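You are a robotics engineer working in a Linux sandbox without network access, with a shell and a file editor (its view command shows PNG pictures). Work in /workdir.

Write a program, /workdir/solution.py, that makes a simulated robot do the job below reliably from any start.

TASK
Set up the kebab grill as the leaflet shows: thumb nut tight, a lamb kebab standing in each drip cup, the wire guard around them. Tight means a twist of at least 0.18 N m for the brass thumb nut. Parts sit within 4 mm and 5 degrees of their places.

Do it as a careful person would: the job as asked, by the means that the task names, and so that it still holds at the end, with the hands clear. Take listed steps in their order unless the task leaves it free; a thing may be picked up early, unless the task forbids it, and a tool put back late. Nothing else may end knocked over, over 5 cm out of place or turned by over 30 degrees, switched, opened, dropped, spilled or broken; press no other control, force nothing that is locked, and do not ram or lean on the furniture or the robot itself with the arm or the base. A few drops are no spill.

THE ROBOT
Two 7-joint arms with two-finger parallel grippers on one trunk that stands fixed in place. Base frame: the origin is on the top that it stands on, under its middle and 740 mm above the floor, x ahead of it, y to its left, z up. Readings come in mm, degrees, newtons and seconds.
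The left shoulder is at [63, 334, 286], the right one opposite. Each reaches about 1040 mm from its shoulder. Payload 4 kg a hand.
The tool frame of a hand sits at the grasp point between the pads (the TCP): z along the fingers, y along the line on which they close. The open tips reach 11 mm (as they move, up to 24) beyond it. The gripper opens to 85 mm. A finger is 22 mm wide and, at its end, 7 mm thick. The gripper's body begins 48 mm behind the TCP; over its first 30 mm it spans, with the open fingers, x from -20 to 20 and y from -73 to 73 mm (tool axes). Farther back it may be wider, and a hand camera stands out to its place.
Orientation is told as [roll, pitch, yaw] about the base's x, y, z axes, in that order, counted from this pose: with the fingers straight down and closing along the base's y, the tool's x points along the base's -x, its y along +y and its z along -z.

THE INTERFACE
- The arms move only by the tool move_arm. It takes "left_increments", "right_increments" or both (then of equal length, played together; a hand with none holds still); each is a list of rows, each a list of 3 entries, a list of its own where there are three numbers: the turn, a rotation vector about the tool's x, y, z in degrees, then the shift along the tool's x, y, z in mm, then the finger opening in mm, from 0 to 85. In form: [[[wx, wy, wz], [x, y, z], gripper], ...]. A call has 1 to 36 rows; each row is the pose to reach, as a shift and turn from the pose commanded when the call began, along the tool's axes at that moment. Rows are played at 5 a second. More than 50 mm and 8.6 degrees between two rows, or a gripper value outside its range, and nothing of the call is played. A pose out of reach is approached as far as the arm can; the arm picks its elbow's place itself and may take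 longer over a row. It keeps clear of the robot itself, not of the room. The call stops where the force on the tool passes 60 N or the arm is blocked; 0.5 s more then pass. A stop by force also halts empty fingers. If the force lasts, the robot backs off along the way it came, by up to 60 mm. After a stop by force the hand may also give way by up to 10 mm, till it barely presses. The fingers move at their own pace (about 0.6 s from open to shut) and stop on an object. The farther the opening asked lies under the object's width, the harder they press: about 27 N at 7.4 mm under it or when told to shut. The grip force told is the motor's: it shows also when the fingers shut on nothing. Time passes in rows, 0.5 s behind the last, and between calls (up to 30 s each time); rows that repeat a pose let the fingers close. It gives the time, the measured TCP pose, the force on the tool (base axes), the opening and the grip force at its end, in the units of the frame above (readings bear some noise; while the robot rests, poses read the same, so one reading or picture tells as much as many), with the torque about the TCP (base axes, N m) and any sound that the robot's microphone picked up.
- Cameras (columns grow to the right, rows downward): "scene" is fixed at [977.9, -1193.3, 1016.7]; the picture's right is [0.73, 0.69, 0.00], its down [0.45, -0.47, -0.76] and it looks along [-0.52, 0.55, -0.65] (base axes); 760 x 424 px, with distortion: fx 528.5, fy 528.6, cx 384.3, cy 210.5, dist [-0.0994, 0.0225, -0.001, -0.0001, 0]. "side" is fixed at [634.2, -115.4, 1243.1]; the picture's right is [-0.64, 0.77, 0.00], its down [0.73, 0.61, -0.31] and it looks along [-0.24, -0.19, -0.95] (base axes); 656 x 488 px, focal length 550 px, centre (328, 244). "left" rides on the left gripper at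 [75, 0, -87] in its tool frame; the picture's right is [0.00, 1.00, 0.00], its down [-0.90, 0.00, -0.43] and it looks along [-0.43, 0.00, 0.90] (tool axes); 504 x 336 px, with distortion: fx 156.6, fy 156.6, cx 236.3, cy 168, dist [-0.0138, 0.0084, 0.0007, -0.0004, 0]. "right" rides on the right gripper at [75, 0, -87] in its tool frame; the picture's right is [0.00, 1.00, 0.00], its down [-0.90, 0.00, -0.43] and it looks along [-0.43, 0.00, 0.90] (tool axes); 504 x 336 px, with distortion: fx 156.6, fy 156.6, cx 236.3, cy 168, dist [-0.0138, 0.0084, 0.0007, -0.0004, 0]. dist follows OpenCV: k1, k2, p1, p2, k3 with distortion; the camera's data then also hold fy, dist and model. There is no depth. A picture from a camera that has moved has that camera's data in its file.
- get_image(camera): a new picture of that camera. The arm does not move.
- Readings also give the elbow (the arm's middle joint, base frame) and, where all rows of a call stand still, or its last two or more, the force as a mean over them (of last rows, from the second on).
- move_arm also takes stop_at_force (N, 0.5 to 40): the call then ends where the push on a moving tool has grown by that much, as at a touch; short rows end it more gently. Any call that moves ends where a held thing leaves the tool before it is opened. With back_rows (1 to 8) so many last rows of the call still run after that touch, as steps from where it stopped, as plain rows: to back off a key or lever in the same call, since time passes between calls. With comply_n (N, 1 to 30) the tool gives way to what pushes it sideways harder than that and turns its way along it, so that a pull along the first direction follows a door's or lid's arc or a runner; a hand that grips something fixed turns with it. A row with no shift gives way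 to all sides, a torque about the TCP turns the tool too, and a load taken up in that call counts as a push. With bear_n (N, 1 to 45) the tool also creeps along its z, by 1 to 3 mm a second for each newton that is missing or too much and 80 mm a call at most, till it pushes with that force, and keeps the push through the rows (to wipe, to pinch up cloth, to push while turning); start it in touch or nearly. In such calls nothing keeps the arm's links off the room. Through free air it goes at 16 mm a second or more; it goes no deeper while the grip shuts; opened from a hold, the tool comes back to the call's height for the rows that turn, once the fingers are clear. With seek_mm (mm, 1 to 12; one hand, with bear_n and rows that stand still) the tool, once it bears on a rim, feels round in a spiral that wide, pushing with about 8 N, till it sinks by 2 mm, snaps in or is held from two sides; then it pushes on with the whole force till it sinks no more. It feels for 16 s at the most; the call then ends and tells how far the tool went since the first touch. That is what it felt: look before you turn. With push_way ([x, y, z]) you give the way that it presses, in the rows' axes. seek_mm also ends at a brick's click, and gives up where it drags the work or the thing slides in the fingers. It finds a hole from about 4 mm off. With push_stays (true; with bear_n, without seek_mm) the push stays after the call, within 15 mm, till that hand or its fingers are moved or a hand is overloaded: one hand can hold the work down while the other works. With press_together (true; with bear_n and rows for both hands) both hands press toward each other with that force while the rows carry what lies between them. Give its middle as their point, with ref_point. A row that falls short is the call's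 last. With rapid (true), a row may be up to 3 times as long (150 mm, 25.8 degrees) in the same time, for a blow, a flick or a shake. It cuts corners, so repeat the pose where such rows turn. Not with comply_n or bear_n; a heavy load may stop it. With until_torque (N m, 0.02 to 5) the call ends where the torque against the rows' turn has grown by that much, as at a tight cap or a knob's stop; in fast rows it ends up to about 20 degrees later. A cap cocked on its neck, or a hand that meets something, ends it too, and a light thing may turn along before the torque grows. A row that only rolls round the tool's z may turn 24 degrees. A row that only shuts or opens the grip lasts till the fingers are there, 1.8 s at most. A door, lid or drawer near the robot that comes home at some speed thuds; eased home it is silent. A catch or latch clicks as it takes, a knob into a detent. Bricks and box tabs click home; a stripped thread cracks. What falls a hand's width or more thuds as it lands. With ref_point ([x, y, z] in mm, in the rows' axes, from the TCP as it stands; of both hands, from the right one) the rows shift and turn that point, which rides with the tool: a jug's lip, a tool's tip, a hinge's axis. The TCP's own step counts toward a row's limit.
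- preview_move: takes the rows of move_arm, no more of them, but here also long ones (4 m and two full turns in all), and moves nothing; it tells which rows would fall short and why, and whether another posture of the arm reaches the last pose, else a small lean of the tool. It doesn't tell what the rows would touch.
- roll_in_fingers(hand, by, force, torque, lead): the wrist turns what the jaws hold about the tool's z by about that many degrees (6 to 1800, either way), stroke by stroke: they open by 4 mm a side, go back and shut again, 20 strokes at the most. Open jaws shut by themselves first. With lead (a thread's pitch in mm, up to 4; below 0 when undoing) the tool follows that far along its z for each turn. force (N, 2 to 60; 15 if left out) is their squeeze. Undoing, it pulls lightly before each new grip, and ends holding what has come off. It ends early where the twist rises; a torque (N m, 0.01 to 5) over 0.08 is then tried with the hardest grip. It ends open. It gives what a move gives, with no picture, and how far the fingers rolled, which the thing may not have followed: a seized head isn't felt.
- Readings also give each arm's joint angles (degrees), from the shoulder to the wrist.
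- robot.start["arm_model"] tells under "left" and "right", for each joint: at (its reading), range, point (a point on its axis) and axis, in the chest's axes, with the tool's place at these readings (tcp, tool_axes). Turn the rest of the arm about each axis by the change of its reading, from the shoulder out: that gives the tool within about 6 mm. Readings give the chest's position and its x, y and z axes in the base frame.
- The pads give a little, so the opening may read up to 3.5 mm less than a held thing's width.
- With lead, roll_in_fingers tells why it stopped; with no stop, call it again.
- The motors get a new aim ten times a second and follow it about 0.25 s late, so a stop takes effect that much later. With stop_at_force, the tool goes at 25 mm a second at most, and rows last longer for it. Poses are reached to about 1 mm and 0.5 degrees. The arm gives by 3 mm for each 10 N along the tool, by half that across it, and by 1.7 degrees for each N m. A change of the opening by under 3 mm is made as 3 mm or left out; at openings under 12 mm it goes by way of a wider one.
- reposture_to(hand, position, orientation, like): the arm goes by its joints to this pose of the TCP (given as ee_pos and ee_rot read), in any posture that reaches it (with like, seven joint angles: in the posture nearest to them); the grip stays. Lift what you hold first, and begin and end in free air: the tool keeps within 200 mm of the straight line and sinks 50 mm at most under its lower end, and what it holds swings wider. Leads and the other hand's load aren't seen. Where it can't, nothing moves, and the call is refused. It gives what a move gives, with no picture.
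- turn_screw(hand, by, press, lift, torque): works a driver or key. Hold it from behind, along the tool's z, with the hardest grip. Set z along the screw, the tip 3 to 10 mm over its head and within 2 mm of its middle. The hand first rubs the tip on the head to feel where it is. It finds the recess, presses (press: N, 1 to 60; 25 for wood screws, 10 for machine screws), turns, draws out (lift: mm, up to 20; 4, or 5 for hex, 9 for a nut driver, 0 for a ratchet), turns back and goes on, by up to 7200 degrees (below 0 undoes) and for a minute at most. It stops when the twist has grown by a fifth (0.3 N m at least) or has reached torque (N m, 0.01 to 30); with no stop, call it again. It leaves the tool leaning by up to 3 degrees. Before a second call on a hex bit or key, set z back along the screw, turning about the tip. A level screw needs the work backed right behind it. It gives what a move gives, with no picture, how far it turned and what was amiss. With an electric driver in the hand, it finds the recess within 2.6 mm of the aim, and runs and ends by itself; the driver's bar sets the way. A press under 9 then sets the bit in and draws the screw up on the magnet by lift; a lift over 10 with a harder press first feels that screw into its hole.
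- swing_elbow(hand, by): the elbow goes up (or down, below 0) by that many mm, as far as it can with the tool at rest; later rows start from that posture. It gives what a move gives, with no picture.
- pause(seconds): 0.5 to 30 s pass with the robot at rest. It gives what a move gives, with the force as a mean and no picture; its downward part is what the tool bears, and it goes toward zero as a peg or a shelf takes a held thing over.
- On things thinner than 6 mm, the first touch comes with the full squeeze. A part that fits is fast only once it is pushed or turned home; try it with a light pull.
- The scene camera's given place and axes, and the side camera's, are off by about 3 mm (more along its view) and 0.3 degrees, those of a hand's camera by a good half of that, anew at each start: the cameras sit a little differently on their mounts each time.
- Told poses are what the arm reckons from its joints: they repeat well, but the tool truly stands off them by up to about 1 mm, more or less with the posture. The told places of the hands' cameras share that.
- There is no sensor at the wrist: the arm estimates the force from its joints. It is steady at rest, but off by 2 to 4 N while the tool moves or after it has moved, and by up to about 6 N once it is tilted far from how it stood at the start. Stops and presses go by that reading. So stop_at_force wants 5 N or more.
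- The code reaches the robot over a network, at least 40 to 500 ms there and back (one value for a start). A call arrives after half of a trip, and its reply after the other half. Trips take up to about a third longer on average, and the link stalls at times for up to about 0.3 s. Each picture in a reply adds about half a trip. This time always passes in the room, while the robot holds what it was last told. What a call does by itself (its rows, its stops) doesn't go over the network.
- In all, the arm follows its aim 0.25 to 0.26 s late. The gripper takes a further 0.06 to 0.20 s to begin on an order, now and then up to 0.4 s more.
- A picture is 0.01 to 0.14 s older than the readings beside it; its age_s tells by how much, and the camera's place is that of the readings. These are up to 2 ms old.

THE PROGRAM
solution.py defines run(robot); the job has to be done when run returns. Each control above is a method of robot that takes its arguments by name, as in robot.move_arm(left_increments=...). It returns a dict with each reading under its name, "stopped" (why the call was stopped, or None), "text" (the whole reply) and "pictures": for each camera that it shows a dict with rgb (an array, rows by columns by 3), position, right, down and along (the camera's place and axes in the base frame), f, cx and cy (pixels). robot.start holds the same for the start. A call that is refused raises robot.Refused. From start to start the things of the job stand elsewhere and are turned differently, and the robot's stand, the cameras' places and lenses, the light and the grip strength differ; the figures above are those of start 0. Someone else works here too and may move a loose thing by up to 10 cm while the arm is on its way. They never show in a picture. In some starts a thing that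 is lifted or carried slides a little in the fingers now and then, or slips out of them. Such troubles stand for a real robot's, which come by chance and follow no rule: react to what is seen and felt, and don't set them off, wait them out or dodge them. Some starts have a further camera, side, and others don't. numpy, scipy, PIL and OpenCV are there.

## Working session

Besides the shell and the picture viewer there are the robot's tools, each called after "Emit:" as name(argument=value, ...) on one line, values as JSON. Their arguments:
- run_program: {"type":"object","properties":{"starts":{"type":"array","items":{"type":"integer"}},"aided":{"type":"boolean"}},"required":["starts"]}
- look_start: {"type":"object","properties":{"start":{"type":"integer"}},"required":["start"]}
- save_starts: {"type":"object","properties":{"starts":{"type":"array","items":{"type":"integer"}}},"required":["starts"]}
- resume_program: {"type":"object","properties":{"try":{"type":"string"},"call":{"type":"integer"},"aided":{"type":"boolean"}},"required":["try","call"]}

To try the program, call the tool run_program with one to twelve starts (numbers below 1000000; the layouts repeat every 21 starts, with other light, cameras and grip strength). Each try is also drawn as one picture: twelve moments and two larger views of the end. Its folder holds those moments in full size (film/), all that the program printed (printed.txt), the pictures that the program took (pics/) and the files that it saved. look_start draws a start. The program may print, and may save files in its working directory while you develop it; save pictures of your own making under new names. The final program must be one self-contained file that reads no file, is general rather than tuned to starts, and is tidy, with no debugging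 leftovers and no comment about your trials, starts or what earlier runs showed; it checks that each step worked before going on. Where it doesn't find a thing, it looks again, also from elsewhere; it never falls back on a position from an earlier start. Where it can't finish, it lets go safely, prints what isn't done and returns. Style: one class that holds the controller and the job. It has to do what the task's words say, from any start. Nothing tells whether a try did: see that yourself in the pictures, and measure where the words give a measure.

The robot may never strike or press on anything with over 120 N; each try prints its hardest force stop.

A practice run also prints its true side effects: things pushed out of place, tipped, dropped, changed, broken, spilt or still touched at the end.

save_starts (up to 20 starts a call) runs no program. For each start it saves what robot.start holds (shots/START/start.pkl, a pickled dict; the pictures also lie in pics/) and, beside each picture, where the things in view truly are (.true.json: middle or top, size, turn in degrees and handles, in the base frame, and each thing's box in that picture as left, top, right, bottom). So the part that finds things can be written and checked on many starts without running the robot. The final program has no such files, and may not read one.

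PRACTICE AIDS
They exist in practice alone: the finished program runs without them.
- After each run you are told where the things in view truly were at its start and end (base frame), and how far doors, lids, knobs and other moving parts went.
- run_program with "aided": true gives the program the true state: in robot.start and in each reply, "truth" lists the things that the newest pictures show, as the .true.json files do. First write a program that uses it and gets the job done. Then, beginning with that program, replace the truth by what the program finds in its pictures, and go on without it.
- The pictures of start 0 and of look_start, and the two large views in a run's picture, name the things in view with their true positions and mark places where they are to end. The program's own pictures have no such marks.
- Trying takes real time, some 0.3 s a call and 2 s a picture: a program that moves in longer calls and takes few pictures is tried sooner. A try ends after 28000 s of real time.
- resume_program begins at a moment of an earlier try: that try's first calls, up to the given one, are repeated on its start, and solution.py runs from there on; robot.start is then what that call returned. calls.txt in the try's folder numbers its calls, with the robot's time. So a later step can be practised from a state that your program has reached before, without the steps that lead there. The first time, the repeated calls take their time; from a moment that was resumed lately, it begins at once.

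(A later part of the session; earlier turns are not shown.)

```bash
cd /workdir; cat dev/src/0_head.py dev/src/1_motion.py dev/src/2_plan.py
```

```text
"""Set up the kebab grill as its leaflet shows.

Lengths are in mm and angles in degrees. Poses are 4x4 frames in the robot's base frame. A part's
frame has its origin in the middle of its foot and z along its axis.
"""
import contextlib
import itertools
from types import SimpleNamespace as Item

import cv2
import numpy as np
from scipy import ndimage, optimize
from scipy.spatial.transform import Rotation

HANDS = ('left', 'right')
UP = np.array([0., 0., 1.])

# The robot.
UPPER_ARM, FOREARM, WRIST = 420.8, 314.4, 309.4
PAD_HALF, FINGER_LINK = 11., 57.15
CAMERA = np.array([75., 0., -87.])
HAND_BOXES = [((62, 98), (-24, 24), (-118, -83)), ((38, 62), (-15, 15), (-120, -105)),
              ((-56, -31), (-22, 22), (-125, -82)), ((55, 85), (-45, 45), (-190, -145))]
HAND_DRUMS = [(38, -100), (38, -120), (46, -142), (46, -175), (46, -210), (46, -250), (50, -300)]
STAND = [(0., 0., 50., -1., 130.), (-60., 0., 40., -1., 130.), (-105., 0., 40., -1., 1500.)]

# The grill.
BASE_RADIUS, PLATE_RADIUS, PLATE_Z, STUD_Z, GUARD_RADIUS = 107., 94., 48., 204., 97.5
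SEATS, SEAT_CIRCLE, SEAT_RADIUS, SEAT_Z = 7, 68., 18., 54.
BOARD_HALF, BOARD_Z = np.array([124., 148.]), 10.
RACK_HALF, RACK_Z, HOLE_Z = np.array([110., 46.]), 35., 10.
HOLES = np.array([(30. * index, 26. * (-1) ** index, 0.) for index in range(-3, 4)])
NUT_Z, NUT_TORQUE = 196., .35
CUBES = np.array([46., 75., 104., 133.])

# Each kind of part as a stack of cylinders (radius, from, to).
SHAPES = {
    'ring': [(26., 0., 10.), (17., 10., 17.)],
    'tube': [(23., 0., 130.)],
    'cap': [(17.5, 0., 6.), (25., 6., 14.)],
    'nut': [(7.5, 0., 5.), (14.7, 5., 16.)],
    'cup': [(15., 0., 8.), (23.3, 8., 20.), (6.5, 20., 34.)],
    'kebab': [(2.25, 0., 36.), (13.5, 36., 141.), (6.3, 141., 180.)],
    'guard': [(100., 0., 148.)],
}
# What shows of each in a picture: rims (radius, height, weight; a weight under 0 marks a lower rim,
# of which the near half shows), a dark hole (height, radius in it, radius on its wall, weight) and
# straight sides (radius, from, to, weight).
MARKS = {
    'ring': Item(rims=[(26.2, 10., .4), (26.2, 0., -.1), (8.8, 17.3, .25), (17., 17.3, .1)], hole=(17., 6., 13., .2),
                 sides=None),
    'tube': Item(rims=[(23., 130., .35), (18.3, 130., .2), (23., 0., -.15)], hole=None, sides=(23., 5., 125., .5)),
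    'cap': Item(rims=[(25.2, 13.5, .55), (25.2, 6., -.1), (3., 14., .15)], hole=(14., 1., 7., .25), sides=None),
    'nut': Item(rims=[(14.5, 16., .55), (14.5, 4., -.1), (3., 16., .15)], hole=(16., 1., 7., .25), sides=None),
    'cup': Item(rims=[(23.7, 20.5, .6), (4., 33.7, .3)], hole=(33.7, 2., 5.7, .15), sides=None),
    'kebab': Item(rims=[(6., 180., .4)], hole=None, sides=(6.2, 146., 177., .6)),
    'guard': Item(rims=[(99., 148., .3), (96., 148., .25), (96., 132., .15), (97.5, 75., .25), (97.5, 12., .25)], hole=None,
                  sides=None),
}
# How each is gripped: height of the pads' lowest corner over the foot, length of the contact above
# it, finger gap before the grip, width in the grip, opening asked (what may break is pressed less),
# and the tool's leans, the preferred one first.
GRIPS = {
    'ring': Item(low=2.5, length=8., gap=68., width=50., shut=43., tilts=(40, 44, -54, -58)),
    'tube': Item(low=98., length=30., gap=68., width=46., shut=38., tilts=(0, 15, -15, 30, -30)),
    'cap': Item(low=3.5, length=14., gap=68., width=50., shut=0., tilts=(0, 15, -15, 30, -30)),
    'nut': Item(low=4.5, length=12., gap=50., width=29., shut=0., tilts=(0, 15, -15, 30, -30)),
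    'cup': Item(low=22., length=12., gap=32., width=13., shut=0., tilts=(22, 15, 30, 38, 46, 54, -30, -38)),
    'kebab': Item(low=148., length=32., gap=34., width=12.5, shut=7., tilts=(15, 0, 25)),
    'guard': Item(low=133., length=15., gap=30., width=4.5, shut=0., tilts=(0,)),
}
# Where the pads may hold a part that lies awkwardly (from, to, width), and the tilts at which it may
# be set down on the way, the better ones first: let go at one of the first group, it falls upright.
ZONES = {'ring': [(0., 10., 50.)], 'tube': [(70., 125., 46.)], 'cap': [(6., 14., 50.)], 'nut': [(5., 16., 29.)],
         'cup': [(21., 34., 13.), (8., 20., 46.), (0., 8., 30.)], 'guard': [],
         'kebab': [(148., 180., 12.5), *((cube - 9, cube + 9, 27.) for cube in CUBES)]}
RESTS = {'ring': [(0, 25, 45, 60), (66,), (85,), (180,)], 'cap': [(0, 25, 45, 60, 70), (78,), (180,)],
         'nut': [(0, 25, 45, 58), (66, 90), (180,)], 'cup': [(0, 20, 35), (60, 80), (138,)],
         'tube': [(0,), (90,)], 'kebab': [(90,)], 'guard': [(0,)]}
# Where each goes: the height of its foot, and how far over that it is aimed, first can catch, and
# may seem to stand when it is home.
PLACES = {
    'ring': Item(z=48., drop=175., entry=130., slack=3.),
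    'tube': Item(z=58., drop=168., entry=7., slack=4.),
    'cap': Item(z=182., drop=45., entry=22., slack=3.),
    'nut': Item(z=201., drop=30., entry=3., slack=3.),
    'cup': Item(z=48., drop=40., entry=6., slack=3.),
    'kebab': Item(z=58., drop=45., entry=24., slack=6.),
    'guard': Item(z=40., drop=222., entry=8., slack=7.5),
}


class KebabGrill:
    """The controller of the two arms and the job that they do."""

    def __init__(self, robot):
        self.robot, self.now = robot, robot.start
        self.shoulder = {hand: self.now['chest position'] + np.array([60., side, 0.])
                         for hand, side in zip(HANDS, (330., -330.))}
        self.aim = {hand: self.pose(hand) for hand in HANDS}
        self.gap, self.opening = dict.fromkeys(HANDS, 85.), dict.fromkeys(HANDS, 85.)
        self.load, self.mount, self.busy, self.doubt = dict.fromkeys(HANDS), {}, None, None
        self.grill, self.front, self.area, self.board, self.rack = None, 0., None, None, None
        self.parts, self.cups, self.unknown, self.misses, self.tried, self.balked = [], {}, [], [], [], []

    # ---------------------------------------------------------------- frames

    @staticmethod
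    def frame(position=(0., 0., 0.), axes=np.eye(3)):
        position, axes = np.asarray(position, float), np.asarray(axes, float)
        out = np.zeros(np.broadcast_shapes(position.shape[:-1], axes.shape[:-2]) + (4, 4))
        out[..., :3, :3], out[..., :3, 3], out[..., 3, 3] = axes, position, 1.
        return out

    @staticmethod
    def shifted(pose, by):
        by = np.asarray(by, float)
        out = pose + np.zeros(by.shape[:-1] + (4, 4))
        out[..., :3, 3] += by
        return out

    @staticmethod
    def turn(vector):
        vector = np.asarray(vector, float)
        matrices = Rotation.from_rotvec(vector.reshape(-1, 3), degrees=True).as_matrix()
        return matrices.reshape(vector.shape[:-1] + (3, 3))

    @classmethod
    def spin(cls, angle):
        return cls.turn(np.multiply.outer(angle, UP))

    @staticmethod
    def swing(start, end):
        """The shortest turn from one direction to another, as a rotation vector."""
        normal = np.cross(start, end)
        size = np.linalg.norm(normal, axis=-1, keepdims=True)
        angle = np.degrees(np.arctan2(size, np.sum(start * end, -1, keepdims=True)))
        return np.where(size > 1e-9, normal / np.maximum(size, 1e-9), [1., 0., 0.]) * angle

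    @staticmethod
    def flat(angle):
        angle = np.radians(angle)
        return np.stack([np.cos(angle), np.sin(angle), np.zeros_like(angle)], -1)

    @staticmethod
    def bearing(vector):
        return np.degrees(np.arctan2(vector[..., 1], vector[..., 0]))

    @staticmethod
    def wrap(angle, period=360.):
        return (angle + period / 2) % period - period / 2

    @staticmethod
    def apply(pose, points):
        return points @ np.swapaxes(pose[..., :3, :3], -1, -2) + pose[..., None, :3, 3]

    @classmethod
    def facing(cls, heading, tilt=0.):
        """Tool axes with the camera toward `heading`; the wrist leans that way by `tilt`."""
        lean = cls.turn(np.multiply.outer(tilt, [0., -1., 0.]))
        return cls.spin(heading) @ np.diag([1., -1., -1.]) @ lean

    @classmethod
    def line(cls, start, end, step=45., turn=8.):
        """Poses on the straight way to `end`, without `start`."""
        shift = end[:3, 3] - start[:3, 3]
        vector = Rotation.from_matrix(start[:3, :3].T @ end[:3, :3]).as_rotvec(degrees=True)
        count = int(np.ceil(max(np.linalg.norm(shift) / step, np.linalg.norm(vector) / turn, 1.)))
        share = np.arange(1, count + 1)[:, None] / count
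        return cls.frame(start[:3, 3] + share * shift, start[:3, :3] @ cls.turn(share * vector))

    # ---------------------------------------------------------------- the arms

    def pose(self, hand):
        axes = Rotation.from_euler('xyz', self.now[hand + '_ee_rot'], degrees=True).as_matrix()
        return self.frame(self.now[hand + '_ee_pos'], axes @ np.diag([-1., 1., -1.]))

    def posture(self, hand, poses):
        """The elbow-up posture of tool poses, with `slack`, its least distance to a joint limit."""
        x, z = poses[..., :3, 0], poses[..., :3, 2]
        wrist = poses[..., :3, 3] - WRIST * z - self.shoulder[hand]
        span, radius = np.linalg.norm(wrist, axis=-1), np.hypot(wrist[..., 0], wrist[..., 1])
        azimuth = self.bearing(wrist)
        out = self.flat(azimuth)
        cosine = (span ** 2 + UPPER_ARM ** 2 - FOREARM ** 2) / (2 * span * UPPER_ARM)
        rise = np.arctan2(wrist[..., 2], radius) + np.arccos(np.clip(cosine, -1, 1))
        elbow = UPPER_ARM * (np.cos(rise)[..., None] * out + np.sin(rise)[..., None] * UP)
        fore = (wrist - elbow) / np.linalg.norm(wrist - elbow, axis=-1, keepdims=True)
        normal, side = np.cross(fore, z), np.cross(UP, out)
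        across = np.cross(z, normal)

        def angle(start, end, about):
            return np.degrees(np.arctan2(np.sum(np.cross(start, end) * about, -1), np.sum(start * end, -1)))

        bend = np.degrees(np.arccos(np.clip(np.sum(fore * z, -1), -1, 1)))
        twist, roll = angle(side, normal, fore), angle(across, x, z)
        slack = np.min([(span - 250) / 3, (724 - span) / 2, (radius - 110) / 3, bend - 14, 113 - bend,
                        115 - abs(twist), (150 - abs(roll)) / 2, (135 - abs(azimuth)) / 2], axis=0)
        mirror = np.sign(self.shoulder[hand][1])
        fold = np.degrees(rise - np.arctan2(fore[..., 2], np.sum(fore * out, -1)))
        joints = [-mirror * azimuth, 90 - np.degrees(rise), 0., fold, mirror * twist, bend, mirror * roll]
        return Item(slack=slack, roll=roll, joints=joints,
                    elbow=elbow + self.shoulder[hand], wrist=wrist + self.shoulder[hand])

    @staticmethod
    def tip_reach(opening):
        """How far the finger tips stand beyond the TCP."""
        return np.sqrt(FINGER_LINK ** 2 - (opening / 2 - 6.) ** 2) - 33.2

    @classmethod
    def finger_boxes(cls, opening):
        """The fingers and their knuckles as boxes (x, y and z ranges) in the tool frame."""
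        tip, half, wide = cls.tip_reach(opening), opening / 2, 61 + 12 * np.sqrt(opening / 85)
        finger = np.array([[(-11, 11), (half, half + 6.5), (tip - 7, tip)],
                           [(-11, 11), (half, half + 13.5), (tip - 42, tip - 7)],
                           [(-14, 14), (half + 3, half + 31), (tip - 62, tip - 46)]])
        return [*finger, *(finger * [[1], [-1], [1]]), np.array([(-20, 20), (-wide, wide), (-90, -48)])]

    @staticmethod
    def box_points(box, step):
        grid = np.stack(np.meshgrid(*[np.linspace(a, b, int(np.ceil(abs(b - a) / step)) + 1) for a, b in box],
                                    indexing='ij'), -1)
        inner = np.zeros(grid.shape[:3], bool)
        inner[1:-1, 1:-1, 1:-1] = True
        return grid[~inner]

    @classmethod
    def hand_points(cls, *openings):
        """Points on the outside of the gripper, its camera and the wrist, in the tool frame."""
        boxes = [box for opening in openings for box in cls.finger_boxes(opening)[:-1]]
        boxes += [cls.finger_boxes(max(openings))[-1], *HAND_BOXES]
        drums = [radius * cls.flat(np.arange(0, 360, 22.5)) + z * UP for radius, z in HAND_DRUMS]
        return np.vstack([cls.box_points(box, 15.) for box in boxes] + drums)

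    @classmethod
    def part_points(cls, kind):
        """Points on the outside of a part, in its own frame."""
        rings = []
        for radius, low, high in SHAPES[kind]:
            around = radius * cls.flat(np.linspace(0, 360, int(max(4, radius / 3)) + 2, endpoint=False))
            rings += [around + z * UP for z in np.linspace(low, high, int((high - low) / 40) + 2)]
        return np.vstack(rings)

    def body_points(self, hand):
        """The hand as it is now, with what it holds."""
        points, load = self.hand_points(self.gap[hand]), self.load[hand]
        if load is None:
            return points
        return np.vstack([points, self.apply(load.hold, self.part_points(load.kind))])

    @staticmethod
    def distance(points, posts):
        """For each group of points, the least distance to upright cylinders (x, y, radius, from, to)."""
        low, high = points.min(axis=(0, 1)), points.max(axis=(0, 1))
        least = np.full(len(points), 60., np.float32)
        x, y, z = np.moveaxis(points.astype(np.float32), -1, 0).copy()
        for px, py, radius, bottom, top in np.asarray(posts, np.float32):
            reach = radius + 60
            if low[0] - reach < px < high[0] + reach and low[1] - reach < py < high[1] + reach and low[2] < top + 60:
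                side = np.sqrt((x - px) ** 2 + (y - py) ** 2) - radius
                least = np.minimum(least, np.maximum(side, np.maximum(z - top, bottom - z)).min(axis=1))
        return least

    def fence(self, points):
        """How far points keep inside the work area; the room behind and beside it is unknown."""
        back, right, left = self.area
        x, y, z = np.moveaxis(points, -1, 0)
        over = np.minimum(60 + .45 * z, 180)
        low = np.minimum(x - back, np.minimum(y - right, left - y)) + over
        high = np.minimum(x - min(back - 180, -150), np.minimum(y - min(right - 180, -450), max(left + 180, 450) - y))
        return np.maximum(low, np.minimum(high, z - 320)).min(axis=-1)

    def clearance(self, hand, poses, points, posts):
        """How far the given tool points and the forearm stay from the posts and the fence, for each pose."""
        arm, (back, right, left) = self.posture(hand, poses), self.area
        fore = arm.wrist[:, None] + np.linspace(0, 1, 5)[:, None] * (arm.elbow - arm.wrist)[:, None]
        thick = np.array(posts) + [0, 0, 48, -48, 48]
        own = np.hypot(*(thick[:, :2] - self.shoulder[hand][:2]).T) < 1
        points, (x, y, _) = self.apply(poses, points), arm.elbow.T
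        return np.min([self.distance(points, posts), self.distance(fore, thick[~own]), self.fence(points), self.fence(fore) - 45,
                       x - max(back - 240, -130), y - min(right - 80, -385), max(left + 80, 385) - y], axis=0)

    def rest_pose(self, hand):
        """Where a hand waits: high, and well to its own side of the grill."""
< truncated lines 285-497 >
...l, front):
        return grill[..., None, :] + SEAT_CIRCLE * cls.flat(np.add.outer(front, np.arange(SEATS) * 360 / SEATS))

    def floor(self, points, grow=0.):
        """The height of the top under the given points, or of the board, the rack or the plate on it."""
        height = np.zeros(points.shape[:-1])
        for slab, half, top in ((self.board, BOARD_HALF, BOARD_Z), (self.rack, RACK_HALF, RACK_Z)):
            if slab is not None:
                x, y, _ = np.moveaxis((points - slab[:3, 3]) @ slab[:3, :3], -1, 0)
                height = np.where((abs(x) < half[0] + grow) & (abs(y) < half[1] + grow), top, height)
        if self.grill is not None:
            x, y, _ = np.moveaxis(points - self.grill, -1, 0)
            height = np.where(np.hypot(x, y) < PLATE_RADIUS + grow, PLATE_Z, height)
        return height

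    def sunk(self, poses, points, grow=0.):
        """For each pose, how deep the lowest of the points is under the floor."""
        body = self.apply(poses, points)
        return (self.floor(body, grow) - body[..., 2]).max(axis=-1)

    def grip_frame(self, kind, tilt, rise=0.):
        """The tool in a part's frame, the camera toward x, leaning by `tilt`."""
        grip, angle = GRIPS[kind], np.radians(max(abs(tilt), .01))
        middle, slope = (grip.length - rise) / 2, np.tan(angle)
        corner = -(max(-middle / slope, middle * slope - 2 * PAD_HALF / np.cos(angle)) + middle * slope) / 2
        tip = [np.copysign(1, tilt) * (corner - PAD_HALF * np.cos(angle)), 0., grip.low + rise + PAD_HALF * np.sin(angle)]
        axes = self.facing(0., tilt)
        return self.frame(tip - self.tip_reach(grip.width) * axes[:, 2], axes)

    def alike(self, kind, pose):
        """The poses at which a part looks the same as at `pose`."""
        poses = pose @ self.frame(axes=self.spin(np.arange(0., 360., 180. if kind == 'guard' else 10.)))
        if kind == 'tube' and pose[2, 2] < .5:
            return np.r_[poses, poses @ self.frame(130 * UP, self.turn([180., 0., 0.]))]
        return poses

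    def usual_grips(self, kind):
        """The ways to hold an upright part; the guard is held by its top wire, between two kebabs."""
        usual = GRIPS[kind]
        if kind == 'guard':
            frames = [(0., self.frame(GUARD_RADIUS * self.flat(angle) + 156.5 * UP, self.facing(angle + side)))
                      for angle in (np.arange(SEATS) + .5) * 360 / SEATS - 90 for side in (-90, 90)
                      if abs(self.wrap(angle, 180.)) > 25]
        else:
            frames = [(.08 * abs(abs(tilt) - abs(usual.tilts[0])) + rise + (tilt < 0), self.grip_frame(kind, tilt, rise))
                      for tilt in usual.tilts for rise in (0., 2.5)]
        return [Item(cost=cost, local=local, gap=usual.gap, width=usual.width, shut=usual.shut, pivot=usual.low, odd=False)
                for cost, local in frames]

    def odd_grips(self, part, zones, cramped=False):
        """For each of the zones of a part as it lies, and each tilt of the tool, the grip with the longest contact.
        In a cramped spot the fingers open less, and the hand leans sideways."""
        solid, poses = [(0., 0., *drum) for drum in SHAPES[part.kind]], self.alike(part.kind, part.pose)[:36]
        rolls, more = ([-2, 0, 2, 16, 18, 20], 10.) if cramped else ([0, 18], 18.)
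        poses = poses[(abs(poses[:, 2, 1]).argmin() + np.array(rolls)) % 36]
        sides, depths = (grid.ravel() for grid in np.meshgrid(np.linspace(-9., 9., 9), [1.5, 3., 4.5, 6.5, 10., 15.]))
        grips = {}
        for low, high, width in zones:
            tip, pivot, meat = self.tip_reach(width), (low + high) / 2, part.kind == 'kebab' and width > 20
            floor = self.floor(self.apply(part.pose, pivot * UP[None]), -3.)[0] + 1.5
            shut, spread = (np.vstack([self.box_points(box, 8.) for box in self.finger_boxes(gap)]) for gap in (width + 4, width + more))
            touched = np.stack(np.meshgrid([-2., 0., 2.], [0.], np.arange(low + .5, high)), -1).reshape(-1, 3)
            for pose, tilt in itertools.product(poses, np.arange(-180., 180., 15. if meat else 7.5)):
                axes = self.facing(0., tilt)
                if pose[2, :3] @ axes[:, 2] > -.3:
                    continue
                frames = self.frame(pivot * UP - np.c_[sides, 0 * sides, tip - depths] @ axes.T, axes)
                x, _, z = np.moveaxis(self.apply(np.linalg.inv(frames), touched), -1, 0)
                contact = ((abs(x) < PAD_HALF - 1) & (z < tip - 1) & (z > tip - 36)).sum(axis=1) / 3
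                costs = .5 * np.maximum(10 - contact, 0) + 3 * (1 - contact / (high - low)) + .05 * abs(sides) + .05 * abs(depths - 6)
                for index in np.argsort(costs):
                    way = self.shifted(frames[index], np.multiply.outer([0., 12., 24.], pose[2, :3]))
                    fingers = np.vstack([self.apply(way[0], shut), *self.apply(way, spread)])
                    if contact[index] > 3 and self.apply(pose, fingers)[:, 2].min() > floor and self.distance(fingers[None], solid) > 1:
                        grips[low, tilt, index] = Item(
                            cost=costs[index] + meat * (10 + abs(pivot - 90) / 15), local=frames[index], gap=width + more, width=width,
                            shut=None if meat else max(GRIPS[part.kind].shut, width - 6.5), pivot=pivot, tilt=tilt, odd=True)
                        break
        return list(grips.values())

    def onward_grips(self, part):
        """The grips with which a part can go straight to its place. A kebab's tip has to be in the camera's sight."""
        if part.kind == 'kebab' and not self.stands('kebab', part.pose):
            return [Item(**dict(vars(grip), cost=grip.cost + .3 * max(abs(grip.tilt) - 45, 0) + 6 * (grip.tilt < 0)))
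                    for grip in self.odd_grips(part, ZONES['kebab'][:1]) if -50 < grip.tilt < 65]
        return self.usual_grips(part.kind) if part.pose[2, 2] > .5 else []

    def rate(self, hand, poses, lifts, points, posts):
        """How well the tool can come straight down to each pose; under 0 it can't."""
        way = self.shifted(poses[:, None], np.multiply.outer(lifts, UP))
        slack = self.posture(hand, way).slack.min(axis=1)
        score = np.where(slack < 0, slack - 50, slack)
        good = np.flatnonzero(slack >= 0)
        if len(good):
            room = self.clearance(hand, way[good].reshape(-1, 4, 4), points, posts).reshape(len(good), -1).min(axis=1)
            room = np.where(self.sunk(poses[good], points, 3.) > -1., -5., room)
            score[good] = np.minimum(np.minimum(slack[good], 12.), room - 2) + .05 * (
                np.minimum(slack[good], 30.) + np.minimum(room, 30.)) * (room > 2)
        return score

    def best_pick(self, hand, part, grip):
        """The best side to take a part from, and its rating; a side that has failed is a last choice."""
        poses = self.alike(part.kind, part.pose) @ grip.local
        score = self.rate(hand, poses, [0., 20., 45., 75.], self.hand_points(grip.gap, grip.width), self.posts(hand, part))
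        score -= 8 * abs(poses[:, 2, 1]) * (score > 8)
        for miss in self.misses:
            again = (np.linalg.norm(poses[:, :3, 3] - miss[:3, 3], axis=1) < 25) & (abs(poses[:, :3, 1] @ miss[:3, 1]) > .85)
            score[again & (score > 0) & (poses[:, :3, 2] @ miss[:3, 2] > .9)] /= 10
        return score.max(), poses[score.argmax()]

    def best_put(self, hand, part, grip, goal):
        """The best side to put a part down from, and its rating. On a stopover it may fall the last bit."""
        poses, posts = goal.poses @ grip.local, np.array(self.posts(hand, part))
        points, fall = self.hand_points(grip.width + goal.spread, grip.width), 0.
        if not goal.final:
            fall = np.clip(self.sunk(poses, self.box_points([(-11, 11), (-40, 40), (0, self.tip_reach(grip.width))], 99.)) + 2, 0, 9)
            poses = self.shifted(poses, fall[:, None] * UP)
        elif part.kind != 'guard':
            under = (np.hypot(*(posts[:, :2] - goal.pose[:2, 3]).T) < 5) & (posts[:, 2] > 15)
            posts[under, 4] = np.minimum(posts[under, 4], goal.pose[2, 3] - 12)
        score = self.rate(hand, poses, np.linspace(0., goal.drop, 4), points, posts) * (1 - fall / 30)
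        return score.max(), poses[score.argmax()]

    def plan(self, part, grips, goals, hands=HANDS):
        """The best hand, grip and two tool poses that take a part to one of the goals, or None."""
        best = None
        for grip, hand in itertools.product(sorted(grips, key=lambda grip: grip.cost), hands):
            take = None
            for goal in goals:
                if best is not None and best.score > min(15., 1.1 * (take or 15.) + 1.5) - grip.cost - goal.cost:
                    continue
                take, pick = self.best_pick(hand, part, grip) if take is None else (take, pick)
                if take < 0:
                    break
                leave, put = self.best_put(hand, part, grip, goal)
                score = min(take, leave) + .1 * max(take, leave) - grip.cost - goal.cost
                if leave >= 0 and (best is None or score > best.score):
                    best = Item(score=score, part=part, hand=hand, grip=grip, goal=goal, pick=pick, put=put, grips=grips)
        return best

    def goal(self, kind, seat=None, cost=0.):
        """The place of a part on the grill."""
        place = PLACES[kind]
        foot = self.grill if seat is None else self.seats(self.grill, self.front)[seat]
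        if kind == 'kebab':
            foot = self.cups[seat].pose[:3, 3] * [1, 1, 0]
        pose = self.frame(foot + place.z * UP, self.spin(self.front + 90))
        return Item(pose=pose, poses=pose[None] if kind == 'guard' else self.alike(kind, pose), drop=place.drop,
                    entry=place.entry, spread=12., seat=seat, cost=cost, final=True)

    def goals(self, kind):
        """The free places for a kind of part; of the seats, those near a shoulder come first, and those that gave trouble last."""
        if kind not in ('cup', 'kebab'):
            return [self.goal(kind)]
        seats, taken = self.seats(self.grill, self.front), [part.seat for part in self.parts if part.placed and part.kind == kind]
        order = np.argsort(np.min([np.linalg.norm(seats - spot, axis=1) for spot in self.shoulder.values()], axis=0))
        order = sorted(order, key=lambda seat: self.balked.count((kind, seat)))
        return [self.goal(kind, seat, 2. * rank) for rank, seat in enumerate(seat for seat in order if seat not in taken)]

    def resting(self, kind, spots, headings, tilt):
        """Poses of a part that rests on the floor with its middle over the spots, tilted toward the headings."""
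        axes = self.spin(headings) @ self.turn([0., tilt, 0.])
        poses = self.frame(spots - SHAPES[kind][-1][2] / 2 * axes[..., 2], axes)
        return self.shifted(poses, self.sunk(poses, self.part_points(kind))[..., None] * UP)

    def free_poses(self, part):
        """Poses on free level spots, upright or for a kebab lying; first those near, on the board and off the edge."""
        back, right, left = self.area
        spots = self.grid((back + 40, right + 40), (self.grill[0] + 150, left - 40), 50.).reshape(-1, 1, 3)
        costs = (np.linalg.norm(spots - (self.middle(part) + self.grill) / 2, axis=-1) - 100 * (self.floor(spots) == BOARD_Z)
                 + 2 * np.maximum(spots[..., 0] - self.grill[0] - 70, 0))
        headings, tilt = (np.arange(0., 360., 45.), 90.) if part.kind == 'kebab' else (np.zeros(1), 0.)
        poses = self.resting(part.kind, spots[costs.ravel().argsort()], headings, tilt).reshape(-1, 4, 4)
        body = self.apply(poses, self.part_points(part.kind))
        level = np.ptp(np.c_[self.floor(body, 15.), self.floor(body, -15.)], axis=1) == 0
        return poses[level & (self.distance(body, self.posts(HANDS[0], part)) > 35) & (self.floor(body).max(axis=1) <= BOARD_Z)]

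    def stopovers(self, part, goals):
        """A few free spots from which a hand can take the part on to one of the goals."""
        start, stops, grips = part.pose, [], None
        for part.pose in self.free_poses(part)[:80]:
            if all(np.linalg.norm(stop.pose[:3, 3] - part.pose[:3, 3]) > 80 for stop in stops) and len(stops) < 7:
                grips = grips or self.onward_grips(part)
                plan = self.plan(part, grips, goals)
                if plan and plan.score > 2:
                    stops.append(Item(pose=part.pose, spot=self.middle(part) * [1, 1, 0], cost=4 + len(stops) / 2 - plan.score / 4))
        part.pose = start
        return stops

    def relay(self, part, goals):
        """A plan that sets a part down in the open and more upright, so that another grip can take it on."""
        kind, stops, headings = part.kind, self.stopovers(part, goals), np.arange(0., 360., 10.)
        self.tried.append(self.middle(part))
        for cramped in (False, True):
            grips = self.odd_grips(part, ZONES[kind], cramped) + (self.usual_grips(kind) if part.pose[2, 2] > .5 else [])
            for tilts in RESTS[kind]:
                plan = self.plan(part, grips, [
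                    Item(poses=self.alike(kind, stop.pose) if kind == 'kebab' else
                         np.concatenate([self.resting(kind, stop.spot, headings, side) for side in {tilt, -tilt}]),
                         drop=45., spread=40. if kind == 'cup' else 20., cost=stop.cost + .12 * (tilt - tilts[0]), final=False)
                    for tilt in tilts for stop in stops if tilt < 100 or not any(np.hypot(*(stop.spot - spot)[:2]) < 40 for spot in self.tried)])
                if plan:
                    return plan
        return None

    def choose(self, kind):
        """The plan for the next part of a kind: what has fallen comes first. Failing a direct way, the part goes
        to a stopover, and failing that, a small part that is in the way does."""
        goals, plans = self.goals(kind), []
        parts = sorted(self.loose(kind), key=lambda part: not part.fallen)
        for part in parts:
            plan = self.plan(part, self.onward_grips(part), goals)
            if part.fallen and (plan is None or plan.score < -8):
                plan = self.relay(part, goals) or plan
            plans += [plan] if plan else []
            if plan and (part.fallen or plan.score > 9):
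                return plan
        for part in parts:
            plans = plans or [plan for plan in [not part.fallen and self.relay(part, goals)] if plan]
        for other in self.beside(self.middle(parts[0])):
            if other.kind != kind and other.kind in ('ring', 'cap', 'nut', 'cup'):
                plans = plans or [plan for plan in [self.relay(other, self.goals(other.kind))] if plan]
        if not plans:
            raise RuntimeError(f'no hand gets a grip on a {kind}')
        return max(plans, key=lambda plan: plan.score)
```

```bash
cd /workdir; sed -n 178,362p dev/src/1_motion.py; sed -n 1,32p dev/src/2_plan.py
```

```text
    def rest_pose(self, hand):
        """Where a hand waits: high, and well to its own side of the grill."""
        side = np.sign(self.shoulder[hand][1])
        aside = (self.grill[1] - self.shoulder[hand][1]) * side + 500 if self.grill is not None else 0.
        azimuth = side * np.clip(np.degrees(np.arcsin(np.clip(aside / 400, -1, 1))), -20, 70)
        return self.frame(self.shoulder[hand] * [1, 1, 0] + 400 * self.flat(azimuth) + 410 * UP, self.facing(azimuth))

    def fixed_posts(self):
        return [(*self.shoulder[hand][:2], 62., -1., 350.) for hand in HANDS] + STAND

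    def robot_posts(self, hand, moving=False):
        """The robot's stand and the other arm as posts; the other arm at rest, unless `hand` is moving now."""
        other = HANDS[hand == 'left']
        pose = self.aim[other] if moving else self.rest_pose(other)
        arm = self.posture(other, pose)
        joints = [self.shoulder[other], arm.elbow, arm.wrist, pose[:3, 3] - 60 * pose[:3, 2]]
        posts = self.fixed_posts()
        for start, end, radius in zip(joints, joints[1:], (70., 70., 100.)):
            posts += [(x, y, radius, z - 70, z + 70) for x, y, z in np.linspace(start, end, 5)]
        return posts

    def polar(self, hand, pose):
        """A tool pose as azimuth, radius and height about the arm's column, two leans and a spin."""
        offset = pose[:3, 3] - self.shoulder[hand]
        azimuth = self.bearing(offset)
        axes = self.spin(-azimuth) @ pose[:3, :3]
        lean = self.swing(-UP, axes[:, 2])
        roll = self.posture(hand, pose).roll
        spin = self.wrap(self.bearing(self.turn(-lean) @ axes[:, 0]) + roll) - roll
        return np.array([azimuth, np.hypot(*offset[:2]), pose[2, 3], lean[0], lean[1], spin])

    def sweep(self, hand, knots):
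        """Tool poses, one a row, through knots given as by `polar`."""
        pieces = []
        for start, end in zip(knots, knots[1:]):
            change = end - start
            length = np.linalg.norm([np.radians(change[0]) * max(start[1], end[1]), change[1], change[2]])
            angle = abs(change[0] + change[5]) + np.hypot(*change[3:5]) + abs(change[0]) * np.sin(
                np.radians(max(np.hypot(*start[3:5]), np.hypot(*end[3:5]))))
            count = int(np.ceil(max(length / 44, angle / 8.2) - 1e-3))
            pieces.append(start + np.arange(1, count + 1)[:, None] / max(count, 1) * change)
        way = np.vstack(pieces + [knots[-1]])
        position = self.shoulder[hand] * [1, 1, 0] + way[:, 1:2] * self.flat(way[:, 0]) + way[:, 2:3] * UP
        lean = self.turn(np.c_[way[:, 3:5], np.zeros(len(way))])
        return self.frame(position, self.spin(way[:, 0]) @ lean @ self.facing(way[:, 5]))

    def route(self, hand, goal):
        """The shortest of a family of ways to `goal` that keeps within reach and clear of everything.
        A load is kept back from the table's front edge if that can be done."""
        start, load = self.aim[hand], self.load[hand]
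        first, last = self.polar(hand, start), self.polar(hand, goal)
        points, posts = self.body_points(hand), self.posts(hand, moving=True)
        ends = np.array([start, goal])
        slack = min(0., self.posture(hand, ends).slack.min() - 3)
        room = np.minimum(self.clearance(hand, ends, points, posts) - 2, 22.)

        def raised(knot, height, radius=None):
            knot = knot.copy()
            knot[2] = max(knot[2], height)
            if radius:
                knot[1], knot[3:5] = radius, 0.
            return knot

        def heights(poses):
            body = self.apply(poses, points)
            return (body[..., 2] - self.floor(body, 12.)).min(axis=1)

        ways = []
        for height in (0., 100., 160., 240., 290., 350., 420., 480.):
            for rise in (1., .5, 0.):
                for sink in (1., .5, 0.):
                    up = raised(first, first[2] + rise * (height - first[2]))
                    down = raised(last, last[2] + sink * (height - last[2]))
                    middles = [[], [raised((first + last) / 2, height)]]
                    for radius in (380., 500.):
                        middles += [[raised((first + last) / 2, height, radius)],
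                                    [raised(first, height, radius), raised(last, height, radius)]]
                    ways += [np.array([first, up, *middle, down, last]) for middle in middles]
        weights, lowest = np.array([7., 1., 1., 5., 5., 3.]), min(heights(ends).min(), 30.) - 1
        ways = sorted({tuple(np.round(way, 1).ravel()): way for way in ways}.values(),
                      key=lambda way: np.linalg.norm(np.diff(way, axis=0) * weights, axis=1).sum())
        for margin in (0., 80., np.inf) if load else (np.inf,):
            for knots in ways:
                poses = self.sweep(hand, knots)
                if load:
                    ahead = (np.r_[ends, poses] @ load.hold @ [0., 0., SHAPES[load.kind][-1][2] / 2, 1.])[:, :1]
                    poses = self.shifted(poses, np.minimum(max(*ahead[:2, 0], self.grill[0] + 40) + margin - ahead[2:], 0) * [1, 0, 0])
                if self.posture(hand, poses).slack.min() < slack:
                    continue
                away = np.linalg.norm(poses[:, None, :3, 3] - ends[:, :3, 3], axis=-1)
                needed = np.minimum((room + np.maximum(away - 150, 0) / 5).min(axis=1), 22.)
                if heights(poses).min() >= lowest and np.all(self.clearance(hand, poses, points, posts) >= needed):
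                    return np.vstack([self.line(before, after, 49., 8.5) for before, after in zip([start, *poses], poses)])
        return None

    def play(self, hand, poses, **options):
        """Send tool poses as rows. Returns whether the arm was stopped or fell short."""
        for first in range(0, len(poses), 20):
            rows = poses[first:first + 20]
            steps = np.linalg.inv(self.aim[hand]) @ rows
            turns = Rotation.from_matrix(steps[:, :3, :3]).as_rotvec(degrees=True)
            increments = [[turn.tolist(), step[:3, 3].tolist(), float(self.opening[hand])]
                          for turn, step in zip(turns, steps)]
            self.now = self.robot.move_arm(**{hand + '_increments': increments}, **options)
            reached = self.pose(hand)
            error = np.linalg.inv(rows[-1]) @ reached
            short = np.linalg.norm(error[:3, 3]) > 8 or Rotation.from_matrix(error[:3, :3]).magnitude() > .07
            if self.now['stopped'] or short:
                self.aim[hand] = reached
                return True
            self.aim[hand] = rows[-1]
        return False

    def move(self, hand, goal, step=45., **options):
        return self.play(hand, self.line(self.aim[hand], goal, step), **options)

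    def fingers(self, hand, opening):
        """Open or shut the fingers and return the gap between them."""
        self.opening[hand] = opening
        self.play(hand, np.array([self.aim[hand]] * 3))
        self.gap[hand] = float(np.clip(self.now[hand + '_opening'], 0, 85))
        return self.now[hand + '_opening']

    def settle(self, hand, goal, within=.35, tries=3):
        """Trim the tool's measured pose, or that of its load's foot, toward `goal`."""
        hold = self.load[hand].hold if self.load[hand] else np.eye(4)
        for _ in range(tries):
            error = ((goal - self.pose(hand)) @ hold)[:3, 3]
            if np.hypot(*error[:2]) < within:
                return
            self.move(hand, self.shifted(self.aim[hand], error))

    def raise_elbow(self, hand):
        """The elbow wanders as the arm moves; bring it back on top."""
        top = self.posture(hand, self.aim[hand]).elbow
        if np.linalg.norm(top - self.now[hand + '_elbow']) > 80:
            self.now = self.robot.swing_elbow(hand=hand, by=float(top[2] - self.now[hand + '_elbow'][2] + 20))

    def unwind(self, hand):
        """Rise, and get into the elbow-up posture that the planning counts on."""
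        height = 470. if self.load[hand] else 390.
        self.move(hand, self.shifted(self.aim[hand], max(height - self.aim[hand][2, 3], 0.) * UP))
        if np.abs(np.subtract(self.now[hand + '_joint angles'], self.posture(hand, self.aim[hand]).joints)).max() > 75:
            azimuth, radius = self.polar(hand, self.aim[hand])[:2]
            position = self.shoulder[hand] * [1, 1, 0] + np.clip(radius, 350, 450) * self.flat(azimuth) + (height + 20) * UP
            goal = self.frame(position, self.facing(azimuth))
            self.now = self.robot.reposture_to(
                hand=hand, position=position.tolist(), orientation=[0., 0., float(self.wrap(azimuth + 180))],
                like=[float(angle) for angle in self.posture(hand, goal).joints])
            self.aim[hand] = self.pose(hand)

    def rest(self, hand):
        goal = self.rest_pose(hand)
        return np.linalg.norm(self.aim[hand][:3, 3] - goal[:3, 3]) < 30 or self.follow(hand, goal)

    def travel(self, hand, goal):
        """Bring the other hand to rest and this one to `goal`. False if there is no clear way."""
        other = HANDS[hand == 'left']
        if not self.rest(other):
            self.rest(hand)
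            self.rest(other)
        self.busy = hand
        return self.follow(hand, goal)

    def follow(self, hand, goal):
        for _ in range(2):
            poses = self.route(hand, goal)
            if poses is None:
                return False
            for piece in np.array_split(poses, -(-len(poses) // 16)):
                if self.play(hand, piece):
                    break
                self.raise_elbow(hand)
            else:
                return True
            if self.now['stopped']:
                raise RuntimeError(f"the {hand} hand was stopped on its way ({self.now['stopped']})")
            self.unwind(hand)
        return False

    def rise(self, hand, least):
        """Go straight up by `least`, and on till the hand and its load are clear of what stands about."""
        poses = self.shifted(self.aim[hand], np.arange(least, 260., 10.)[:, None] * UP)
        room = self.clearance(hand, poses, self.body_points(hand), self.posts(hand, moving=True))
        return self.move(hand, poses[np.argmax(room > min(room.max() - 1, 8.))], 18.)
    # ---------------------------------------------------------------- planning grips

    def part_posts(self, part):
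        foot, axis = part.pose[:3, 3], part.pose[:3, 2]
        lean = np.hypot(*axis[:2])
        posts = []
        for radius, low, high in SHAPES[part.kind]:
            count = int(lean * (high - low) / 10) + 1
            for along in low + (np.arange(count) + .5) * (high - low) / count:
                x, y, z = foot + along * axis
                half = (high - low) / count / 2
                posts.append((x, y, radius + half * lean / 2, -1., z + half * abs(axis[2]) + radius * lean))
        if part.kind == 'guard':
            posts += [(*(foot + side * 104 * part.pose[:3, 0])[:2], 19., -1., foot[2] + 148) for side in (-1, 1)]
        return posts

    def posts(self, hand, skip=None, moving=False):
        """Everything that stands about, as upright cylinders (x, y, radius, from, to)."""
        posts = self.robot_posts(hand, moving) + self.unknown
        if self.grill is not None:
            x, y = self.grill[:2]
            posts += [(x, y, BASE_RADIUS, -1., PLATE_Z - 6), (x, y, 8.5, -1., 178.), (x, y, 3., -1., STUD_Z)]
            posts += [(*seat[:2], 21., -1., SEAT_Z) for seat in self.seats(self.grill, self.front)]
        for part in self.parts:
            if part is not skip and not any(part is load for load in self.load.values()):
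                posts += self.part_posts(part)
        return posts

    @classmethod
    def seats(cls, grill, front):
        return grill[..., None, :] + SEAT_CIRCLE * cls.flat(np.add.outer(front, np.arange(SEATS) * 360 / SEATS))
```

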